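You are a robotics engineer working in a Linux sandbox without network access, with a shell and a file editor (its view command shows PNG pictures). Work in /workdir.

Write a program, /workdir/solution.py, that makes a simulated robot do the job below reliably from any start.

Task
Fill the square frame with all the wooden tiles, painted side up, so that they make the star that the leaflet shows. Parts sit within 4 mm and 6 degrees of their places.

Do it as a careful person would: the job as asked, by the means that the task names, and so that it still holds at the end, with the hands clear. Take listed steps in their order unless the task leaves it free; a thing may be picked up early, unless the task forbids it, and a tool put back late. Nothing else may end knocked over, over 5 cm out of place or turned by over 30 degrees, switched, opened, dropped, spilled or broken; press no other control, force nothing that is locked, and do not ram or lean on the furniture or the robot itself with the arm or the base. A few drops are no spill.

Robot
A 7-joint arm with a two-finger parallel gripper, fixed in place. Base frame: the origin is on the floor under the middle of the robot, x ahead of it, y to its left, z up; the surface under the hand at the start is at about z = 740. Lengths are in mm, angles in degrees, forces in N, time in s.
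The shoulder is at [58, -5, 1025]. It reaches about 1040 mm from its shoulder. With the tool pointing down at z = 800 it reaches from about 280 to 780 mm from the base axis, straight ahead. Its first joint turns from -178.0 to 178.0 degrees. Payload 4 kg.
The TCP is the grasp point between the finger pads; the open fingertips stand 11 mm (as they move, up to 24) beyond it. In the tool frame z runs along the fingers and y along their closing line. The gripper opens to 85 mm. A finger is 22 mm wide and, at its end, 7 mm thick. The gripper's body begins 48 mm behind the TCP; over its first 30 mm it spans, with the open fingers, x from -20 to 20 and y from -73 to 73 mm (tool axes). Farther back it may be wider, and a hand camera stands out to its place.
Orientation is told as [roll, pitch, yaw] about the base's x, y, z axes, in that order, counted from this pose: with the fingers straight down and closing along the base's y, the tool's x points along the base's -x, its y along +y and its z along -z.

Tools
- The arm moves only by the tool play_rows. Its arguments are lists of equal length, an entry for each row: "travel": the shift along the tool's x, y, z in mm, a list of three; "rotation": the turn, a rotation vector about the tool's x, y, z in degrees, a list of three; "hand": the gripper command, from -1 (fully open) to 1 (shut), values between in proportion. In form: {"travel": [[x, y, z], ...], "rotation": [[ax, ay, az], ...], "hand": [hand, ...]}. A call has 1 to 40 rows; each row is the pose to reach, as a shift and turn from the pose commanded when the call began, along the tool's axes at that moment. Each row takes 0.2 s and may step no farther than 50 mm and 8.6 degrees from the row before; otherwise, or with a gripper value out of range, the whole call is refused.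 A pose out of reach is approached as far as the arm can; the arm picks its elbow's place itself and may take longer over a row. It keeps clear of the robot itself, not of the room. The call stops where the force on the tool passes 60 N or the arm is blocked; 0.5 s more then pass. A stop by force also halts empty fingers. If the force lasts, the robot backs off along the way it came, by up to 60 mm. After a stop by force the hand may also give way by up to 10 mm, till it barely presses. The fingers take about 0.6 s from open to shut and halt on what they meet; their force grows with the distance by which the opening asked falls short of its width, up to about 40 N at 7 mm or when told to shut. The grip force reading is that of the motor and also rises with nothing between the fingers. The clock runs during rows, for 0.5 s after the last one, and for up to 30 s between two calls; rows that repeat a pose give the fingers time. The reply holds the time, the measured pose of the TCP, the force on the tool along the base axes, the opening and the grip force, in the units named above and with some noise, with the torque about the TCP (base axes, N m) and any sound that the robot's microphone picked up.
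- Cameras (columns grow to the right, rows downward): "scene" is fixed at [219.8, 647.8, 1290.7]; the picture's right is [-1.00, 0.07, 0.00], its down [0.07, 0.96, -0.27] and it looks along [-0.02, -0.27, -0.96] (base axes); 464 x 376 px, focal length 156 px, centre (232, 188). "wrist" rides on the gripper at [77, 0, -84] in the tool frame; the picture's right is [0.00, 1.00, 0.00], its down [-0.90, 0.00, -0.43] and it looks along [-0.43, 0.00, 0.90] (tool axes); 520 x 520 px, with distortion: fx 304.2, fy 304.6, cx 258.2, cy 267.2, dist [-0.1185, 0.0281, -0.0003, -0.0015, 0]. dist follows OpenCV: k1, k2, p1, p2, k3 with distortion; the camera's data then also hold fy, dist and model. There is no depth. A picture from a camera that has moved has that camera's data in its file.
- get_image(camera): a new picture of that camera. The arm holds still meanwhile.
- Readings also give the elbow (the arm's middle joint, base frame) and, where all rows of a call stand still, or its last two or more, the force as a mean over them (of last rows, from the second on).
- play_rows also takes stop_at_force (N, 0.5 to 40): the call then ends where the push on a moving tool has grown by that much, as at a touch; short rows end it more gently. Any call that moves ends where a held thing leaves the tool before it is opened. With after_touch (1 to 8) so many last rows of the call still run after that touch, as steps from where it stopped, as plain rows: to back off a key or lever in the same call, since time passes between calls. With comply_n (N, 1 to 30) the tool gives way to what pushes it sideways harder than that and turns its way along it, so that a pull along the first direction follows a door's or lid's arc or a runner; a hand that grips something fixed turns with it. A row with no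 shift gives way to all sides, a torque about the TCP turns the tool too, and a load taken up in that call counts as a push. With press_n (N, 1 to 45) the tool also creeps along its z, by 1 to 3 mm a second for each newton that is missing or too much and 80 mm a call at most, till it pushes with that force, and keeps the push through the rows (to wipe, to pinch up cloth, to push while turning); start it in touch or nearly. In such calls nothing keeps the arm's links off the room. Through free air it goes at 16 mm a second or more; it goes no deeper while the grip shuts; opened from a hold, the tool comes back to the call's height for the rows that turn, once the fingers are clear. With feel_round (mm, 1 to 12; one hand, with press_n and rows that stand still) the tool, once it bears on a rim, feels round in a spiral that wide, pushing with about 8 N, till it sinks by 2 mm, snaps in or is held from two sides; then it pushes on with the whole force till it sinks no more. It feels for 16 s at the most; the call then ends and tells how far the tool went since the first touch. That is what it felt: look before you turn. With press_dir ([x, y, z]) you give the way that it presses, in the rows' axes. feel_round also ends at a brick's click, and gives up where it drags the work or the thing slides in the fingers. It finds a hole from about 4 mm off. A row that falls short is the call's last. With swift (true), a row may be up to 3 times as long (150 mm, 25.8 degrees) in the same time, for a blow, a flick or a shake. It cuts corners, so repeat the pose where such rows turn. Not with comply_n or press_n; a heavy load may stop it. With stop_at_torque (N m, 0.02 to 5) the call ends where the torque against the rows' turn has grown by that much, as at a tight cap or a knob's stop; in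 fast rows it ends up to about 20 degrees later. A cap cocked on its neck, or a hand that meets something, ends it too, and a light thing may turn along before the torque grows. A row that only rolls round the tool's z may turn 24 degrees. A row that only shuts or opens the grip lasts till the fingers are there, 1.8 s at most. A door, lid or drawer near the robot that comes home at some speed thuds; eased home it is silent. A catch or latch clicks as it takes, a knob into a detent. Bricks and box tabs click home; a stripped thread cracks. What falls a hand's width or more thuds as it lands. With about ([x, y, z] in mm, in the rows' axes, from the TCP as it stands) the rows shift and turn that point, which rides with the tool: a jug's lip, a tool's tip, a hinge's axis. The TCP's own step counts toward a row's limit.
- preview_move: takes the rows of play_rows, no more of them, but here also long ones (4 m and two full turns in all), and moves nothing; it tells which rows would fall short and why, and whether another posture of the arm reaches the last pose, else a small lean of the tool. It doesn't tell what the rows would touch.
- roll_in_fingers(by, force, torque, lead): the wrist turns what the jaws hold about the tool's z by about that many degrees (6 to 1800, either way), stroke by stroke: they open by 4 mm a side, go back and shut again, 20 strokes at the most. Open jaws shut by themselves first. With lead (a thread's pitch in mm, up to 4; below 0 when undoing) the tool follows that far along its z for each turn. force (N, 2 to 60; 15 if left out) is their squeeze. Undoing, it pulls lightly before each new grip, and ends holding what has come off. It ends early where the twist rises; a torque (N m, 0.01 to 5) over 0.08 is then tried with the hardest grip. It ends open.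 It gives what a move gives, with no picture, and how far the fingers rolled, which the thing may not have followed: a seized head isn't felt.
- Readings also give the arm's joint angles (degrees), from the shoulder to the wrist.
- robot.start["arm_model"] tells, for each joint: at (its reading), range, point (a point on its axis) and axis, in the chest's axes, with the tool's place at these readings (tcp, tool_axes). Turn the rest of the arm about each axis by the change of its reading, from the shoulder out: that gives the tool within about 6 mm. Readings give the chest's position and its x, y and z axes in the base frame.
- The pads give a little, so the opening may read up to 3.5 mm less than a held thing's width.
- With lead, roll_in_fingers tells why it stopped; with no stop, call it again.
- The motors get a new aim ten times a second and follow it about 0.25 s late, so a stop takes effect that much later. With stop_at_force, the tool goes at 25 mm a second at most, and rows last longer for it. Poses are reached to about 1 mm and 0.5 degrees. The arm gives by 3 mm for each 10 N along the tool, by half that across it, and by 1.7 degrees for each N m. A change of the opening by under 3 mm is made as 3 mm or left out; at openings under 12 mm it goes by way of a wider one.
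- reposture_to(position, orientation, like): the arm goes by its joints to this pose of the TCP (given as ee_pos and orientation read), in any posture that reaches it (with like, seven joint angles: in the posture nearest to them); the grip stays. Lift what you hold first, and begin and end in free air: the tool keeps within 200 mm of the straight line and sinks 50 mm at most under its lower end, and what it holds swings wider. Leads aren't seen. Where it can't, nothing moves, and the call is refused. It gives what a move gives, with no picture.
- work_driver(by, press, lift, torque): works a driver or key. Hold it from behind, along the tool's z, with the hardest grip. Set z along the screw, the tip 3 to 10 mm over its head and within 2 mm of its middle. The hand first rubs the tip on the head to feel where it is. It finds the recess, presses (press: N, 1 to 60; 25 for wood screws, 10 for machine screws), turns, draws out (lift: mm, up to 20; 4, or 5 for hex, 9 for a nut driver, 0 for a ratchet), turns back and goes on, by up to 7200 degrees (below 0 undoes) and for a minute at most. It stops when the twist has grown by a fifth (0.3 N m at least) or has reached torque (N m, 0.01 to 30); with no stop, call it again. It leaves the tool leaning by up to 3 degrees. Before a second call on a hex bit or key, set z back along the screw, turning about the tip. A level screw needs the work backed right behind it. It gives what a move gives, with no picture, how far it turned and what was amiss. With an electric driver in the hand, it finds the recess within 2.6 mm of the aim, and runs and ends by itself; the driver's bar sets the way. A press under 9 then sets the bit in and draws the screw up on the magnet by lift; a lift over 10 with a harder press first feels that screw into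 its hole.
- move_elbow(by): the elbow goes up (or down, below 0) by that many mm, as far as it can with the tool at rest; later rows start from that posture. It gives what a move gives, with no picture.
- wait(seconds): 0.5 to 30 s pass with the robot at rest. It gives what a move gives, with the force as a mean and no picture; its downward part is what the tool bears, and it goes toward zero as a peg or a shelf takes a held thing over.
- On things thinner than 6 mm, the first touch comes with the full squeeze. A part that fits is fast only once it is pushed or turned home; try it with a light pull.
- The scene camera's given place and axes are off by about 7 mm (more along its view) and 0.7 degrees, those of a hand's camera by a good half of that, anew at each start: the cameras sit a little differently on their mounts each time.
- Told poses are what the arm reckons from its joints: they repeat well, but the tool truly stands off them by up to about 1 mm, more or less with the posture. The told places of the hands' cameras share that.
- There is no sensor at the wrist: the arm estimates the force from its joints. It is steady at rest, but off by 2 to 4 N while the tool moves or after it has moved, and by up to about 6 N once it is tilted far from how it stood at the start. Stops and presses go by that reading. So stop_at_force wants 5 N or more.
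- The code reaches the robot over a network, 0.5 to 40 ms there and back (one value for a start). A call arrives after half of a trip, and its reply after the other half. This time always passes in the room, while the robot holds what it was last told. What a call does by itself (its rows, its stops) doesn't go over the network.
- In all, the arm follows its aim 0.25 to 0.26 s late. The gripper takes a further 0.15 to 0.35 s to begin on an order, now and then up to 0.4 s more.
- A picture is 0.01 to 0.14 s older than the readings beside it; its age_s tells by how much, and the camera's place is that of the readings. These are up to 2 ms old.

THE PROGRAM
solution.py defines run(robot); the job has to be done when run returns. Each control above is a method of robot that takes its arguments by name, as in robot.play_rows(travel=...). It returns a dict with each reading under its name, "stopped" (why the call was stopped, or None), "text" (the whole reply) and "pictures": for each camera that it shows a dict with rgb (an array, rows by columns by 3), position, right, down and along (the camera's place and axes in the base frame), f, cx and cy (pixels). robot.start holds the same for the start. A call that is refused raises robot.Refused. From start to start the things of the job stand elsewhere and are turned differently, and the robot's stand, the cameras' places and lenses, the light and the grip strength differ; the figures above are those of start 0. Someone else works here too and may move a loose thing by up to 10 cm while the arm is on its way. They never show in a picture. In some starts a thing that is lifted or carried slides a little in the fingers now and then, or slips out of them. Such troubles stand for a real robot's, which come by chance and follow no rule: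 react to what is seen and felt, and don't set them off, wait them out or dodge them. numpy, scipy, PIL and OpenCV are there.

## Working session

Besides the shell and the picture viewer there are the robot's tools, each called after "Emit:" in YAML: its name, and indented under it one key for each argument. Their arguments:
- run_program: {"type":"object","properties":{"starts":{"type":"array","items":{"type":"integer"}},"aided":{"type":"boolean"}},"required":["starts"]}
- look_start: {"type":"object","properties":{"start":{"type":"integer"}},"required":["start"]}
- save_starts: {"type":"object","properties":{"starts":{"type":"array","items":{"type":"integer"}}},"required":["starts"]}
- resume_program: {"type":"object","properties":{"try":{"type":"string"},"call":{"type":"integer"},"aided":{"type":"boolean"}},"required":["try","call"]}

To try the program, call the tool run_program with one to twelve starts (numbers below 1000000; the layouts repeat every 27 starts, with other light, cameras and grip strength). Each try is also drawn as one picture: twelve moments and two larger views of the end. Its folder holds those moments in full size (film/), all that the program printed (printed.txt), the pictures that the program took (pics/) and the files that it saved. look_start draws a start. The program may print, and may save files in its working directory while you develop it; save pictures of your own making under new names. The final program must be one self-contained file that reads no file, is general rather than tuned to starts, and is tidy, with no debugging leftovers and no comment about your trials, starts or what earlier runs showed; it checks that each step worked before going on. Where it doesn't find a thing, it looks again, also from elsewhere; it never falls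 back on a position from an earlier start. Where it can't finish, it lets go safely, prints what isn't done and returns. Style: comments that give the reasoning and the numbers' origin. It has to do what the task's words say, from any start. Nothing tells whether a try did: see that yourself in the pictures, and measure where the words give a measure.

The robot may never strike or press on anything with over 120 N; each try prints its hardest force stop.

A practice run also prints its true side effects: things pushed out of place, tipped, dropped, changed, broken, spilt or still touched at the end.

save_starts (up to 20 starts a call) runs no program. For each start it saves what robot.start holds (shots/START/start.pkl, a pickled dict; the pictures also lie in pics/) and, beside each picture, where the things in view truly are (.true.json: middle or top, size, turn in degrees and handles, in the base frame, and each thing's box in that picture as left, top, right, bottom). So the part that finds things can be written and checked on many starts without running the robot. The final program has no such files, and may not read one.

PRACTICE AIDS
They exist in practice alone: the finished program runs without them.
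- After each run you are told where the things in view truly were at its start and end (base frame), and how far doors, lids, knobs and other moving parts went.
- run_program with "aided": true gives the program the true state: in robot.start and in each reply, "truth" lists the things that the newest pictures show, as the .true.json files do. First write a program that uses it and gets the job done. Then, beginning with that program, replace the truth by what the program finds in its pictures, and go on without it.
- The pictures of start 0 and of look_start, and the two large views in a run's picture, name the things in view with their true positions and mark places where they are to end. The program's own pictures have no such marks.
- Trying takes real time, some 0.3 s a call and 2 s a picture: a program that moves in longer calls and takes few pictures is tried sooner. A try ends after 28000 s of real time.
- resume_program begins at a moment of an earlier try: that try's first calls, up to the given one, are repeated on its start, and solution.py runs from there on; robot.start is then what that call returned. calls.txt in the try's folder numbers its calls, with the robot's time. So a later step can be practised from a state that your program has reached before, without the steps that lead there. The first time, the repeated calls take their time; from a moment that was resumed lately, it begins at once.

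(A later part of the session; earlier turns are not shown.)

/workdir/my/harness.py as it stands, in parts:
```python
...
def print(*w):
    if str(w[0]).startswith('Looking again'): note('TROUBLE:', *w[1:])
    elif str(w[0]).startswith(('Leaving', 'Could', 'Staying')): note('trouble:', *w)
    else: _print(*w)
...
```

Emit:
run_program:
  starts: [620,621,622,623,624,625,626]

```text
start 620: the program ran to its end; ended at 736 s after 397 calls; force stops 0; side effects: none; picture: runs/039_start620/film.png
truly, at the start (base frame, mm): square tile frame middle [352.0, 536.0, 748.0], turned -45.0 degrees; square tile middle [-1.0, 716.0, 764.0], turned 39.0 degrees; square tile middle [259.0, 682.0, 764.0], turned -113.0 degrees; square tile middle [565.0, 151.0, 764.0], turned 17.0 degrees; square tile middle [487.0, 391.0, 764.0], turned -25.0 degrees; triangle tile middle [77.0, 541.0, 748.0], turned -160.0 degrees; triangle tile middle [220.0, 765.0, 764.0], turned -93.0 degrees; triangle tile middle [529.0, 278.0, 764.0], turned 60.0 degrees; triangle tile middle [672.0, 309.0, 764.0], turned 165.0 degrees; diamond tile middle [49.0, 637.0, 766.0], turned -122.0 degrees; diamond tile middle [112.0, 822.0, 766.0], turned -45.0 degrees; diamond tile middle [416.0, 264.0, 766.0], turned -33.0 degrees; diamond tile middle [612.0, 238.0, 766.0], turned -32.0 degrees; diamond tile middle [61.0, 771.0, 769.0], turned -49.0 degrees; diamond tile middle [209.0, 612.0, 769.0], turned -76.0 degrees; diamond tile middle [496.0, 219.0, 769.0], turned -25.0 degrees
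truly, at the end (base frame, mm): square tile frame middle [352.0, 536.0, 748.0], turned -45.0 degrees; square tile middle [352.0, 617.0, 755.0], turned 45.0 degrees; square tile middle [433.0, 536.0, 755.0], turned -135.0 degrees; square tile middle [272.0, 536.0, 755.0], turned 45.0 degrees; square tile middle [352.0, 455.0, 755.0], turned -45.0 degrees; triangle tile middle [397.0, 491.0, 755.0], turned -45.0 degrees; triangle tile middle [307.0, 491.0, 755.0], turned -135.0 degrees; triangle tile middle [397.0, 581.0, 755.0], turned 45.0 degrees; triangle tile middle [307.0, 581.0, 755.0], turned 136.0 degrees; diamond tile middle [369.0, 495.0, 758.0], turned -90.0 degrees; diamond tile middle [336.0, 577.0, 758.0], turned -89.0 degrees; diamond tile middle [311.0, 519.0, 758.0], turned 0.0 degrees; diamond tile middle [393.0, 553.0, 758.0], turned 1.0 degrees; diamond tile middle [336.0, 496.0, 761.0], turned -135.0 degrees; diamond tile middle [312.0, 553.0, 761.0], turned -44.0 degrees; diamond tile middle [369.0, 576.0, 761.0], turned 45.0 degrees
The star is complete.

start 621: the program ran to its end; ended at 662 s after 356 calls; force stops 0; side effects: none; picture: runs/039_start621/film.png
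truly, at the start (base frame, mm): square tile frame middle [317.0, 501.0, 748.0], turned -45.0 degrees; square tile middle [-40.0, 702.0, 764.0], turned 2.0 degrees; square tile middle [178.0, 696.0, 764.0], turned 45.0 degrees; square tile middle [513.0, 100.0, 759.0], turned -103.0 degrees; square tile middle [636.0, 295.0, 759.0], turned -24.0 degrees; triangle tile middle [152.0, 571.0, 764.0], turned 172.0 degrees; triangle tile middle [118.0, 757.0, 764.0], turned 30.0 degrees; triangle tile middle [479.0, 277.0, 764.0], turned 41.0 degrees; triangle tile middle [608.0, 231.0, 764.0], turned 43.0 degrees; diamond tile middle [7.0, 597.0, 758.0], turned -77.0 degrees; diamond tile middle [70.0, 824.0, 766.0], turned 56.0 degrees; diamond tile middle [367.0, 300.0, 766.0], turned -51.0 degrees; diamond tile middle [545.0, 212.0, 766.0], turned -51.0 degrees; diamond tile middle [32.0, 739.0, 769.0], turned -46.0 degrees; diamond tile middle [245.0, 648.0, 769.0], turned 69.0 degrees; diamond tile middle [454.0, 192.0, 769.0], turned -75.0 degrees
truly, at the end (base frame, mm): square tile frame middle [317.0, 501.0, 748.0], turned -45.0 degrees; square tile middle [236.0, 501.0, 755.0], turned 45.0 degrees; square tile middle [317.0, 420.0, 755.0], turned 45.0 degrees; square tile middle [397.0, 501.0, 755.0], turned -45.0 degrees; square tile middle [317.0, 581.0, 755.0], turned -45.0 degrees; triangle tile middle [272.0, 546.0, 755.0], turned 135.0 degrees; triangle tile middle [361.0, 456.0, 755.0], turned -45.0 degrees; triangle tile middle [362.0, 546.0, 755.0], turned 45.0 degrees; triangle tile middle [271.0, 456.0, 755.0], turned -135.0 degrees; diamond tile middle [357.0, 518.0, 758.0], turned 0.0 degrees; diamond tile middle [276.0, 484.0, 758.0],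 turned -1.0 degrees; diamond tile middle [300.0, 542.0, 758.0], turned -90.0 degrees; diamond tile middle [333.0, 460.0, 758.0], turned -90.0 degrees; diamond tile middle [333.0, 541.0, 761.0], turned -135.0 degrees; diamond tile middle [300.0, 460.0, 761.0], turned 45.0 degrees; diamond tile middle [357.0, 484.0, 761.0], turned -45.0 degrees
The star is complete.

start 622: the program ran to its end; ended at 1059 s after 579 calls; force stops 0; side effects: none; picture: runs/039_start622/film.png
truly, at the start (base frame, mm): square tile frame middle [459.0, 497.0, 748.0], turned -44.0 degrees; square tile middle [49.0, 686.0, 758.0], turned -39.0 degrees; square tile middle [367.0, 630.0, 764.0], turned 162.0 degrees; square tile middle [632.0, 155.0, 764.0], turned 32.0 degrees; square tile middle [608.0, 380.0, 764.0], turned -40.0 degrees; triangle tile middle [229.0, 519.0, 764.0], turned 57.0 degrees; triangle tile middle [202.0, 634.0, 764.0], turned 50.0 degrees; triangle tile middle [619.0, 259.0, 764.0], turned 45.0 degrees; triangle tile middle [792.0, 207.0, 752.0], turned 39.0 degrees; diamond tile middle [160.0, 581.0, 766.0], turned -44.0 degrees; diamond tile middle [179.0, 753.0, 766.0], turned -39.0 degrees; diamond tile middle [462.0, 282.0, 766.0], turned -105.0 degrees; diamond tile middle [690.0, 199.0, 766.0], turned -47.0 degrees; diamond tile middle [134.0, 696.0, 769.0], turned -43.0 degrees; diamond tile middle [278.0, 581.0, 769.0], turned -43.0 degrees; diamond tile middle [573.0, 211.0, 769.0], turned -40.0 degrees
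truly, at the end (base frame, mm): square tile frame middle [458.0, 497.0, 748.0], turned -44.0 degrees; square tile middle [377.0, 495.0, 755.0], turned -44.0 degrees; square tile middle [457.0, 578.0, 755.0], turned 136.0 degrees; square tile middle [539.0, 498.0, 755.0], turned 46.0 degrees; square tile middle [459.0, 418.0, 755.0], turned -45.0 degrees; triangle tile middle [503.0, 543.0, 755.0], turned 46.0 degrees; triangle tile middle [505.0, 453.0, 755.0], turned -44.0 degrees; triangle tile middle [412.0, 541.0, 755.0], turned 136.0 degrees; triangle tile middle [413.0, 451.0, 755.0], turned -134.0 degrees; diamond tile middle [417.0, 480.0, 758.0], turned 1.0 degrees; diamond tile middle [499.0, 514.0, 758.0], turned 1.0 degrees; diamond tile middle [441.0, 537.0, 758.0], turned -88.0 degrees; diamond tile middle [476.0, 457.0, 758.0], turned -89.0 degrees; diamond tile middle [475.0, 538.0, 761.0], turned 46.0 degrees; diamond tile middle [442.0, 458.0, 761.0], turned 45.0 degrees; diamond tile middle [499.0, 481.0, 761.0], turned -44.0 degrees
Looking again: the tile has slipped out
Looking again: the tile has slipped out
Looking again: the slot for the red diamond is too narrow
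Looking again: the slot for the red diamond is too narrow
Looking again: the slot for the red diamond is too narrow
Looking again: the tile has slipped out
Looking again: the slot for the red diamond is too narrow
Looking again: the slot for the red diamond is too narrow
The star is complete.

start 623: the program ran to its end; ended at 834 s after 452 calls; force stops 0; side effects: none; picture: runs/039_start623/film.png
truly, at the start (base frame, mm): square tile frame middle [423.0, 465.0, 748.0], turned -45.0 degrees; square tile middle [37.0, 689.0, 759.0], turned 112.0 degrees; square tile middle [363.0, 608.0, 764.0], turned 139.0 degrees; square tile middle [600.0, 92.0, 764.0], turned 11.0 degrees; square tile middle [555.0, 406.0, 759.0], turned -137.0 degrees; triangle tile middle [206.0, 449.0, 753.0], turned 107.0 degrees; triangle tile middle [263.0, 670.0, 764.0], turned 36.0 degrees; triangle tile middle [589.0, 226.0, 764.0], turned 45.0 degrees; triangle tile middle [757.0, 218.0, 764.0], turned -88.0 degrees; diamond tile middle [109.0, 581.0, 766.0], turned -135.0 degrees; diamond tile middle [156.0, 772.0, 766.0], turned 117.0 degrees; diamond tile middle [622.0, 323.0, 766.0], turned 92.0 degrees; diamond tile middle [658.0, 165.0, 766.0], turned -48.0 degrees; diamond tile middle [134.0, 700.0, 769.0], turned -49.0 degrees; diamond tile middle [312.0, 557.0, 769.0], turned 115.0 degrees; diamond tile middle [486.0, 119.0, 756.0], turned 125.0 degrees
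truly, at the end (base frame, mm): square tile frame middle [423.0, 465.0, 748.0], turned -45.0 degrees; square tile middle [342.0, 465.0, 755.0], turned 135.0 degrees; square tile middle [503.0, 465.0, 755.0], turned 135.0 degrees; square tile middle [423.0, 546.0, 755.0], turned 45.0 degrees; square tile middle [423.0, 384.0, 755.0], turned -135.0 degrees; triangle tile middle [378.0, 510.0, 755.0], turned 135.0 degrees; triangle tile middle [469.0, 510.0, 755.0], turned 45.0 degrees; triangle tile middle [468.0, 419.0, 755.0], turned -45.0 degrees; triangle tile middle [378.0, 420.0, 755.0], turned -135.0 degrees; diamond tile middle [407.0, 506.0, 758.0], turned -89.0 degrees; diamond tile middle [463.0, 481.0, 758.0], turned -180.0 degrees; diamond tile middle [440.0, 424.0, 758.0], turned 90.0 degrees; diamond tile middle [382.0, 449.0, 758.0], turned 0.0 degrees; diamond tile middle [463.0, 448.0, 761.0], turned -45.0 degrees; diamond tile middle [383.0, 482.0, 761.0], turned 135.0 degrees; diamond tile middle [406.0, 426.0, 761.0], turned -135.0 degrees
Looking again: the tile has slipped out
Looking again: the tile has slipped out
The star is complete.

start 624: the program ran to its end; ended at 748 s after 386 calls; force stops 0; side effects: none; picture: runs/039_start624/film.png
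truly, at the start (base frame, mm): square tile frame middle [463.0, 441.0, 748.0], turned -46.0 degrees; square tile middle [83.0, 645.0, 764.0], turned 144.0 degrees; square tile middle [349.0, 586.0, 764.0], turned -38.0 degrees; square tile middle [633.0, 69.0, 764.0], turned -54.0 degrees; square tile middle [614.0, 348.0, 764.0], turned 91.0 degrees; triangle tile middle [231.0, 472.0, 764.0], turned -51.0 degrees; triangle tile middle [331.0, 686.0, 748.0], turned 100.0 degrees; triangle tile middle [623.0, 190.0, 764.0], turned 157.0 degrees; triangle tile middle [761.0, 130.0, 764.0], turned 22.0 degrees; diamond tile middle [163.0, 526.0, 766.0], turned -2.0 degrees; diamond tile middle [173.0, 794.0, 756.0], turned 38.0 degrees; diamond tile middle [482.0, 228.0, 766.0], turned -95.0 degrees; diamond tile middle [690.0, 115.0, 766.0], turned -55.0 degrees; diamond tile middle [167.0, 665.0, 769.0], turned -49.0 degrees; diamond tile middle [297.0, 535.0, 769.0], turned -49.0 degrees; diamond tile middle [549.0, 138.0, 769.0], turned 30.0 degrees
truly, at the end (base frame, mm): square tile frame middle [463.0, 441.0, 748.0], turned -46.0 degrees; square tile middle [465.0, 522.0, 755.0], turned 134.0 degrees; square tile middle [461.0, 361.0, 755.0], turned -47.0 degrees; square tile middle [544.0, 439.0, 755.0], turned -46.0 degrees; square tile middle [383.0, 443.0, 755.0], turned 134.0 degrees; triangle tile middle [507.0, 395.0, 755.0], turned -47.0 degrees; triangle tile middle [417.0, 397.0, 755.0], turned -136.0 degrees; triangle tile middle [420.0, 487.0, 755.0], turned 134.0 degrees; triangle tile middle [510.0, 485.0, 755.0], turned 44.0 degrees; diamond tile middle [423.0, 425.0, 758.0], turned -2.0 degrees; diamond tile middle [503.0, 457.0, 758.0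], turned -1.0 degrees; diamond tile middle [448.0, 481.0, 758.0], turned -91.0 degrees; diamond tile middle [479.0, 400.0, 758.0], turned -92.0 degrees; diamond tile middle [446.0, 401.0, 761.0], turned -137.0 degrees; diamond tile middle [423.0, 458.0, 761.0], turned -46.0 degrees; diamond tile middle [482.0, 481.0, 761.0], turned 44.0 degrees
Looking again: the tile has slipped out
The star is complete.

start 625: the program ran to its end; ended at 868 s after 447 calls; force stops 0; side effects: none; picture: runs/039_start625/film.png
truly, at the start (base frame, mm): square tile frame middle [423.0, 465.0, 748.0], turned -45.0 degrees; square tile middle [24.0, 647.0, 764.0], turned -63.0 degrees; square tile middle [298.0, 619.0, 764.0], turned -38.0 degrees; square tile middle [578.0, 120.0, 764.0], turned -52.0 degrees; square tile middle [621.0, 334.0, 764.0], turned -168.0 degrees; triangle tile middle [226.0, 476.0, 764.0], turned -107.0 degrees; triangle tile middle [228.0, 683.0, 764.0], turned 112.0 degrees; triangle tile middle [569.0, 233.0, 764.0], turned 40.0 degrees; triangle tile middle [770.0, 218.0, 756.0], turned 71.0 degrees; diamond tile middle [130.0, 580.0, 766.0], turned -50.0 degrees; diamond tile middle [153.0, 793.0, 766.0], turned -22.0 degrees; diamond tile middle [458.0, 259.0, 766.0], turned -53.0 degrees; diamond tile middle [687.0, 103.0, 756.0], turned 17.0 degrees; diamond tile middle [115.0, 697.0, 769.0], turned -49.0 degrees; diamond tile middle [246.0, 568.0, 769.0], turned -49.0 degrees; diamond tile middle [518.0, 189.0, 769.0], turned -45.0 degrees
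truly, at the end (base frame, mm): square tile frame middle [423.0, 465.0, 748.0], turned -45.0 degrees; square tile middle [504.0, 465.0, 755.0], turned -45.0 degrees; square tile middle [423.0, 546.0, 755.0], turned -45.0 degrees; square tile middle [342.0, 466.0, 755.0], turned -45.0 degrees; square tile middle [423.0, 385.0, 755.0], turned -135.0 degrees; triangle tile middle [377.0, 421.0, 755.0], turned -135.0 degrees; triangle tile middle [377.0, 510.0, 755.0], turned 135.0 degrees; triangle tile middle [468.0, 511.0, 755.0], turned 45.0 degrees; triangle tile middle [468.0, 420.0, 755.0], turned -45.0 degrees; diamond tile middle [407.0, 506.0, 758.0], turned 90.0 degrees; diamond tile middle [383.0, 449.0, 758.0], turned 0.0 degrees; diamond tile middle [440.0, 425.0, 758.0], turned -91.0 degrees; diamond tile middle [463.0, 482.0, 758.0], turned 0.0 degrees; diamond tile middle [440.0, 506.0, 761.0], turned -135.0 degrees; diamond tile middle [464.0, 449.0, 761.0], turned -45.0 degrees; diamond tile middle [407.0, 426.0, 761.0], turned 45.0 degrees
Looking again: the tile has slipped out
The star is complete.

start 626: the program ran to its end; ended at 691 s after 374 calls; force stops 0; side effects: none; picture: runs/039_start626/film.png
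truly, at the start (base frame, mm): square tile frame middle [325.0, 504.0, 748.0], turned -45.0 degrees; square tile middle [-64.0, 700.0, 764.0], turned 77.0 degrees; square tile middle [181.0, 687.0, 764.0], turned 79.0 degrees; square tile middle [501.0, 131.0, 764.0], turned 177.0 degrees; square tile middle [499.0, 382.0, 764.0], turned -11.0 degrees; triangle tile middle [67.0, 559.0, 764.0], turned 43.0 degrees; triangle tile middle [145.0, 806.0, 748.0], turned 97.0 degrees; triangle tile middle [509.0, 248.0, 764.0], turned -48.0 degrees; triangle tile middle [640.0, 217.0, 764.0], turned 19.0 degrees; diamond tile middle [14.0, 635.0, 766.0], turned -58.0 degrees; diamond tile middle [79.0, 844.0, 766.0], turned -14.0 degrees; diamond tile middle [322.0, 303.0, 764.0], turned 116.0 degrees; diamond tile middle [558.0, 197.0, 766.0], turned -49.0 degrees; diamond tile middle [15.0, 753.0, 769.0], turned -57.0 degrees; diamond tile middle [128.0, 608.0, 769.0], turned -56.0 degrees; diamond tile middle [406.0, 202.0, 769.0], turned -117.0 degrees
truly, at the end (base frame, mm): square tile frame middle [325.0, 504.0, 748.0], turned -45.0 degrees; square tile middle [326.0, 423.0, 755.0], turned 45.0 degrees; square tile middle [324.0, 585.0, 755.0], turned 46.0 degrees; square tile middle [405.0, 505.0, 755.0], turned 135.0 degrees; square tile middle [244.0, 503.0, 755.0], turned -44.0 degrees; triangle tile middle [370.0, 550.0, 755.0], turned 46.0 degrees; triangle tile middle [280.0, 459.0, 755.0], turned -135.0 degrees; triangle tile middle [370.0, 459.0, 755.0], turned -45.0 degrees; triangle tile middle [280.0, 549.0, 755.0], turned 136.0 degrees; diamond tile middle [342.0, 463.0, 758.0], turned -90.0 degrees; diamond tile middle [365.0, 521.0, 758.0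], turned 1.0 degrees; diamond tile middle [285.0, 487.0, 758.0], turned -179.0 degrees; diamond tile middle [308.0, 544.0, 758.0], turned -89.0 degrees; diamond tile middle [341.0, 544.0, 761.0], turned -134.0 degrees; diamond tile middle [365.0, 488.0, 761.0], turned -45.0 degrees; diamond tile middle [309.0, 463.0, 761.0], turned -135.0 degrees
Looking again: the fingers did not close on the green square as they should
Looking again: the tile has slipped out
The star is complete.
```

```bash
cd /workdir && cmp solution.py my/final_candidate1.py && echo same; wc -l solution.py; cat /tmp/t.py | head -40; ls runs | tail -20
```

```text
same
2127 solution.py
import glob,json,cv2,numpy as np
ims=[]
for s in range(600,612):
    fs=sorted(glob.glob(f'/workdir/runs/037_start{s}/pics/*wrist.png'),key=lambda f:int(f.split('/')[-1].split('_')[0]))
    im=cv2.imread(fs[-1]); print(s,len(fs),fs[-1][-18:])
    im=cv2.resize(im,(390,390),interpolation=cv2.INTER_AREA); cv2.putText(im,str(s),(5,25),0,.8,(0,0,255),2); ims.append(im)
cv2.imwrite('/tmp/a.png',np.vstack([np.hstack(ims[i:i+4]) for i in (0,4,8)]))
037_start607
037_start608
037_start609
037_start610
037_start611
038_start612
038_start613
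038_start614
038_start615
038_start616
038_start617
038_start618
038_start619
039_start620
039_start621
039_start622
039_start623
039_start624
039_start625
039_start626
```

```bash
cd /workdir && cat > /tmp/t2.py <<'E'
import glob,cv2,numpy as np
ims=[]
for s in range(612,627):
    d=glob.glob(f'/workdir/runs/03[89]_start{s}')[0]
    fs=sorted(glob.glob(d+'/pics/*wrist.png'),key=lambda f:int(f.split('/')[-1].split('_')[0]))
    im=cv2.imread(fs[-1]); print(s,len(fs),fs[-1][-18:])
    cv2.putText(im,str(s),(5,25),0,.8,(0,0,255),2); ims.append(im)
ims.append(np.zeros_like(ims[0]))
cv2.imwrite('/tmp/a.png',np.vstack([np.hstack(ims[i:i+4]) for i in (0,4)]))
cv2.imwrite('/tmp/b.png',np.vstack([np.hstack(ims[i:i+4]) for i in (8,12)]))
E
python3 /tmp/t2.py; for s in 612 626; do ls runs/03[89]_start$s; tail -25 runs/03[89]_start$s/printed.txt; done
```

```text
612 102 pics/469_wrist.png
613 105 pics/499_wrist.png
614 108 pics/499_wrist.png
615 115 pics/532_wrist.png
616 103 pics/476_wrist.png
617 112 pics/513_wrist.png
618 94 pics/421_wrist.png
619 106 pics/473_wrist.png
620 95 pics/442_wrist.png
621 86 pics/399_wrist.png
622 145 pics/631_wrist.png
623 110 pics/499_wrist.png
624 91 pics/433_wrist.png
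625 105 pics/495_wrist.png
626 89 pics/418_wrist.png
calls.txt
film
film.png
pics
printed.txt
solution.py
Looking again: the tile has slipped out
Looking again: the tile has slipped out
Looking again: the tile has slipped out
The star is complete.
calls.txt
film
film.png
pics
printed.txt
solution.py
Looking again: the fingers did not close on the green square as they should
Looking again: the tile has slipped out
The star is complete.
```

View /tmp/a.png

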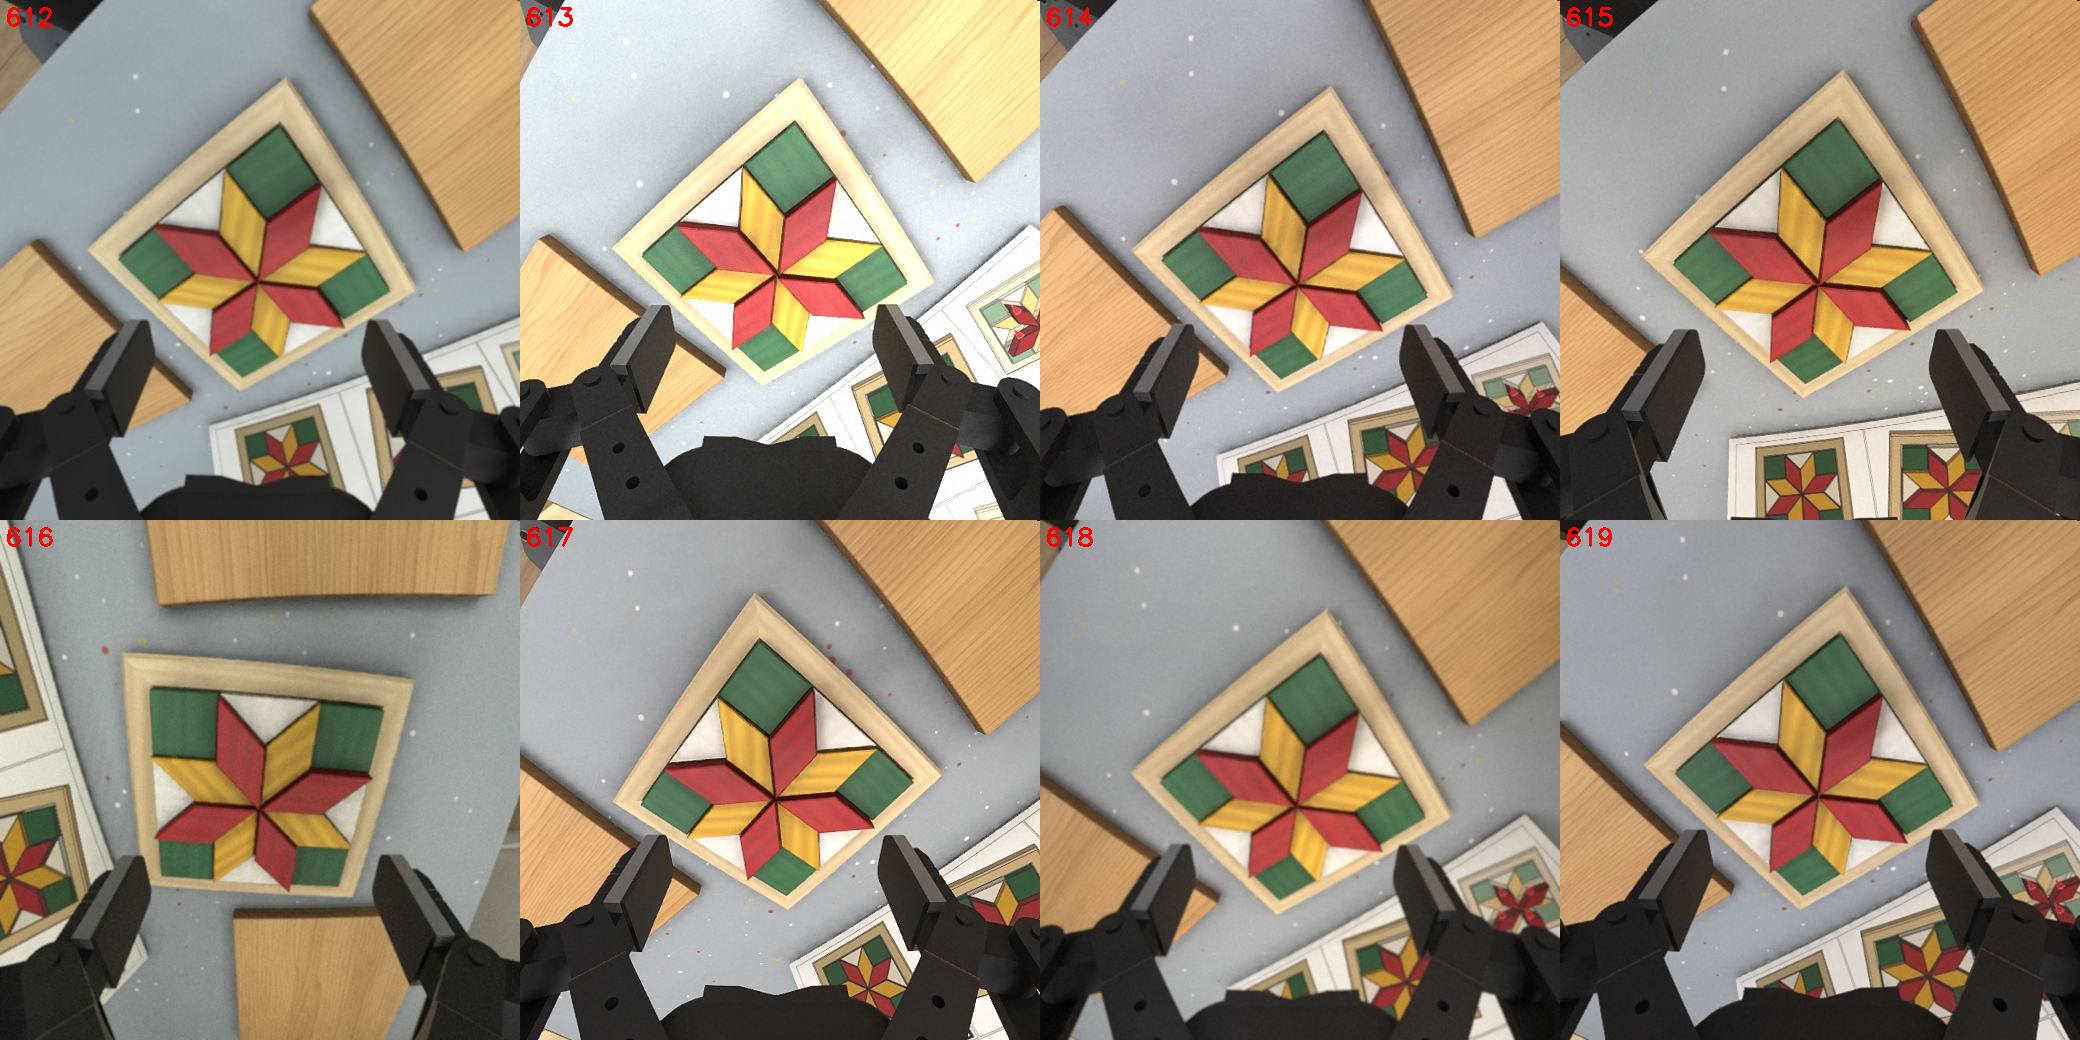

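View /tmp/b.png

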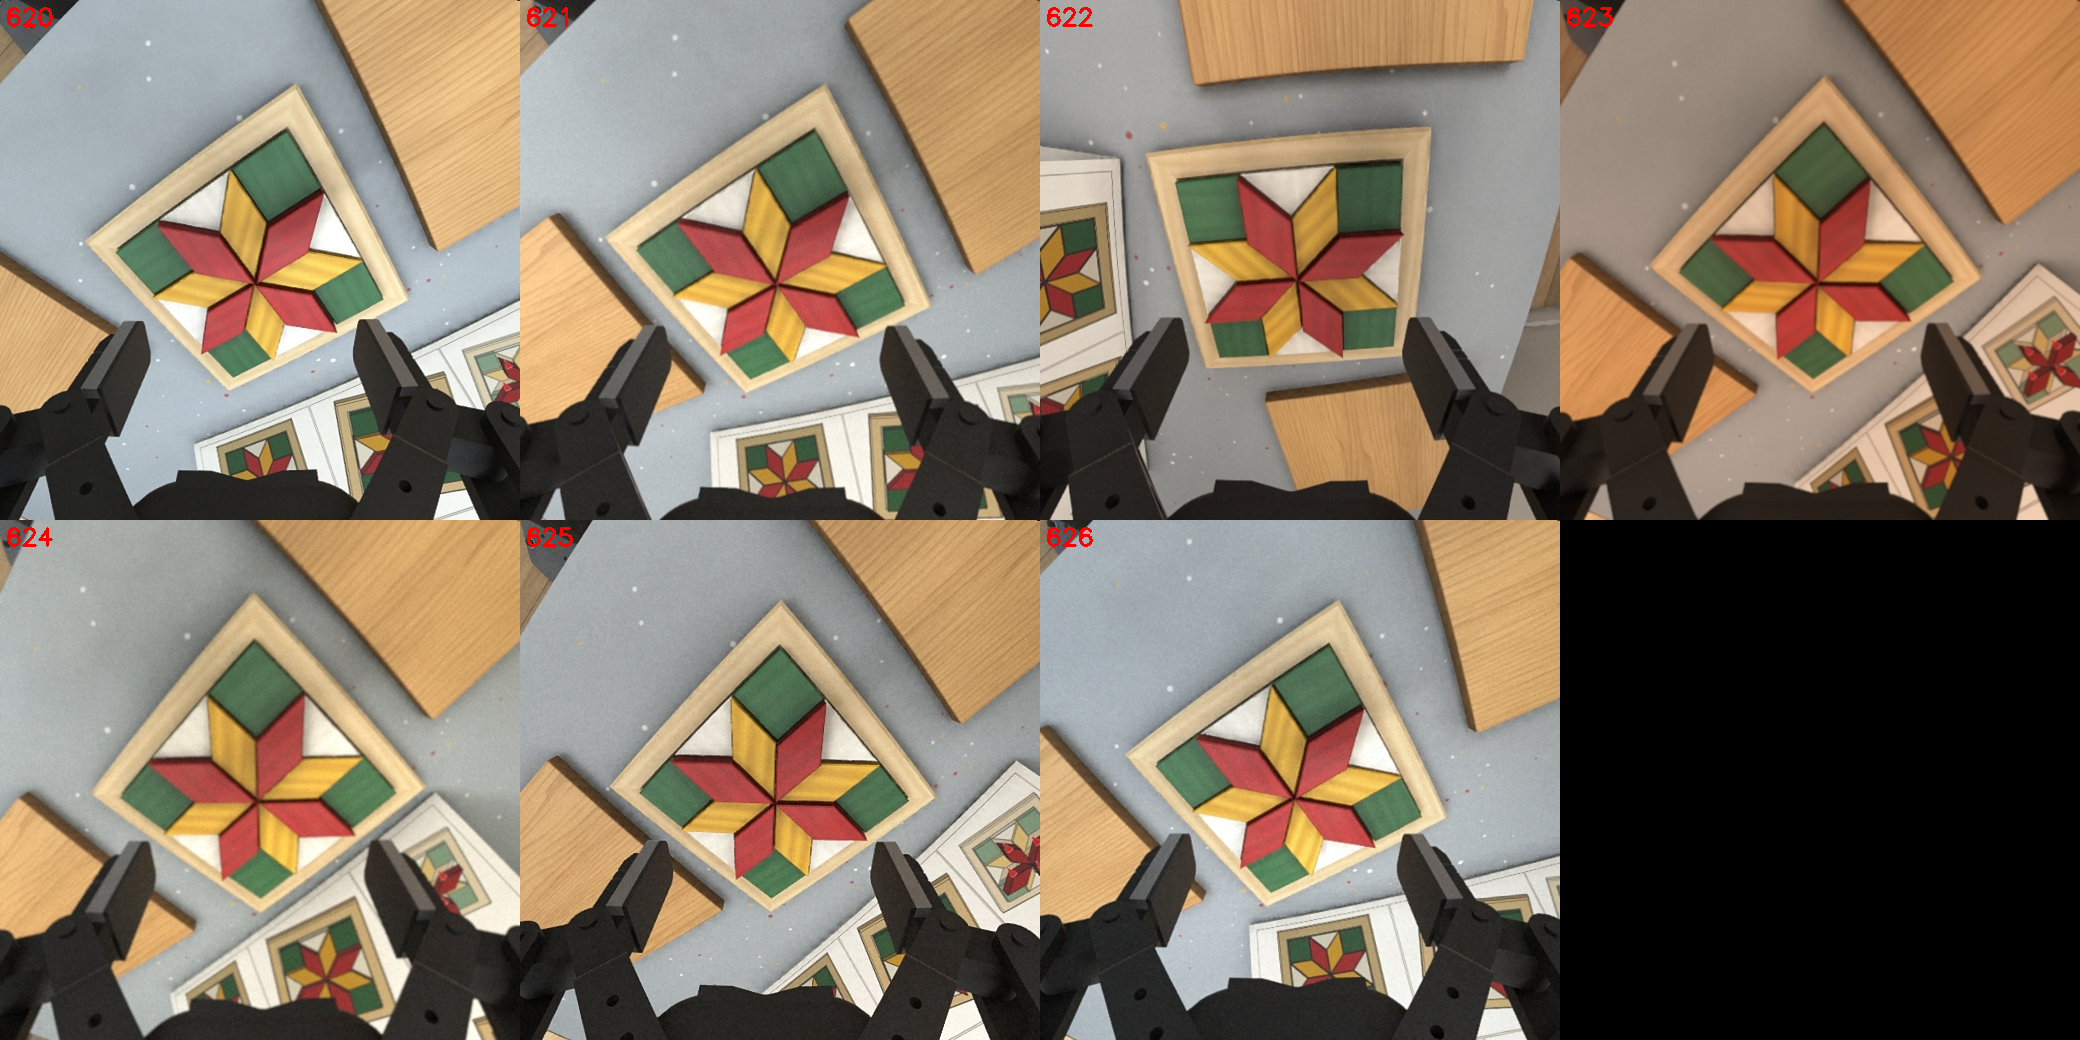

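```bash
cd /workdir && cat runs/03[789]_start6*/printed.txt | sort | uniq -c | sort -rn; echo; grep -l "slipped" runs/03[789]_start6*/printed.txt | wc -l; for d in runs/03[789]_start6*; do cmp -s $d/solution.py solution.py || echo differs $d; done; ls -d runs/03[789]_start6* | wc -l
```

```text
     27 The star is complete.
     26 Looking again: the tile has slipped out
      5 Looking again: the slot for the red diamond is too narrow
      3 Looking again: the fingers did not close on the green square as they should
      2 Looking again: something new lies by the yellow diamond
      1 Looking again: the white triangle is not where it was
      1 Looking again: the green square is not where it was
      1 Looking again: the fingers did not close on the yellow diamond as they should
      1 Looking again: the fingers did not close on the white triangle as they should
      1 Looking again: the fingers did not close on the red diamond as they should
      1 Looking again: the arm did not get there: stopped in row 5: the arm was blocked (arm near the robot's body); the commanded pose is now the measured one
      1 Looking again: something new lies by the white triangle

14
27
```

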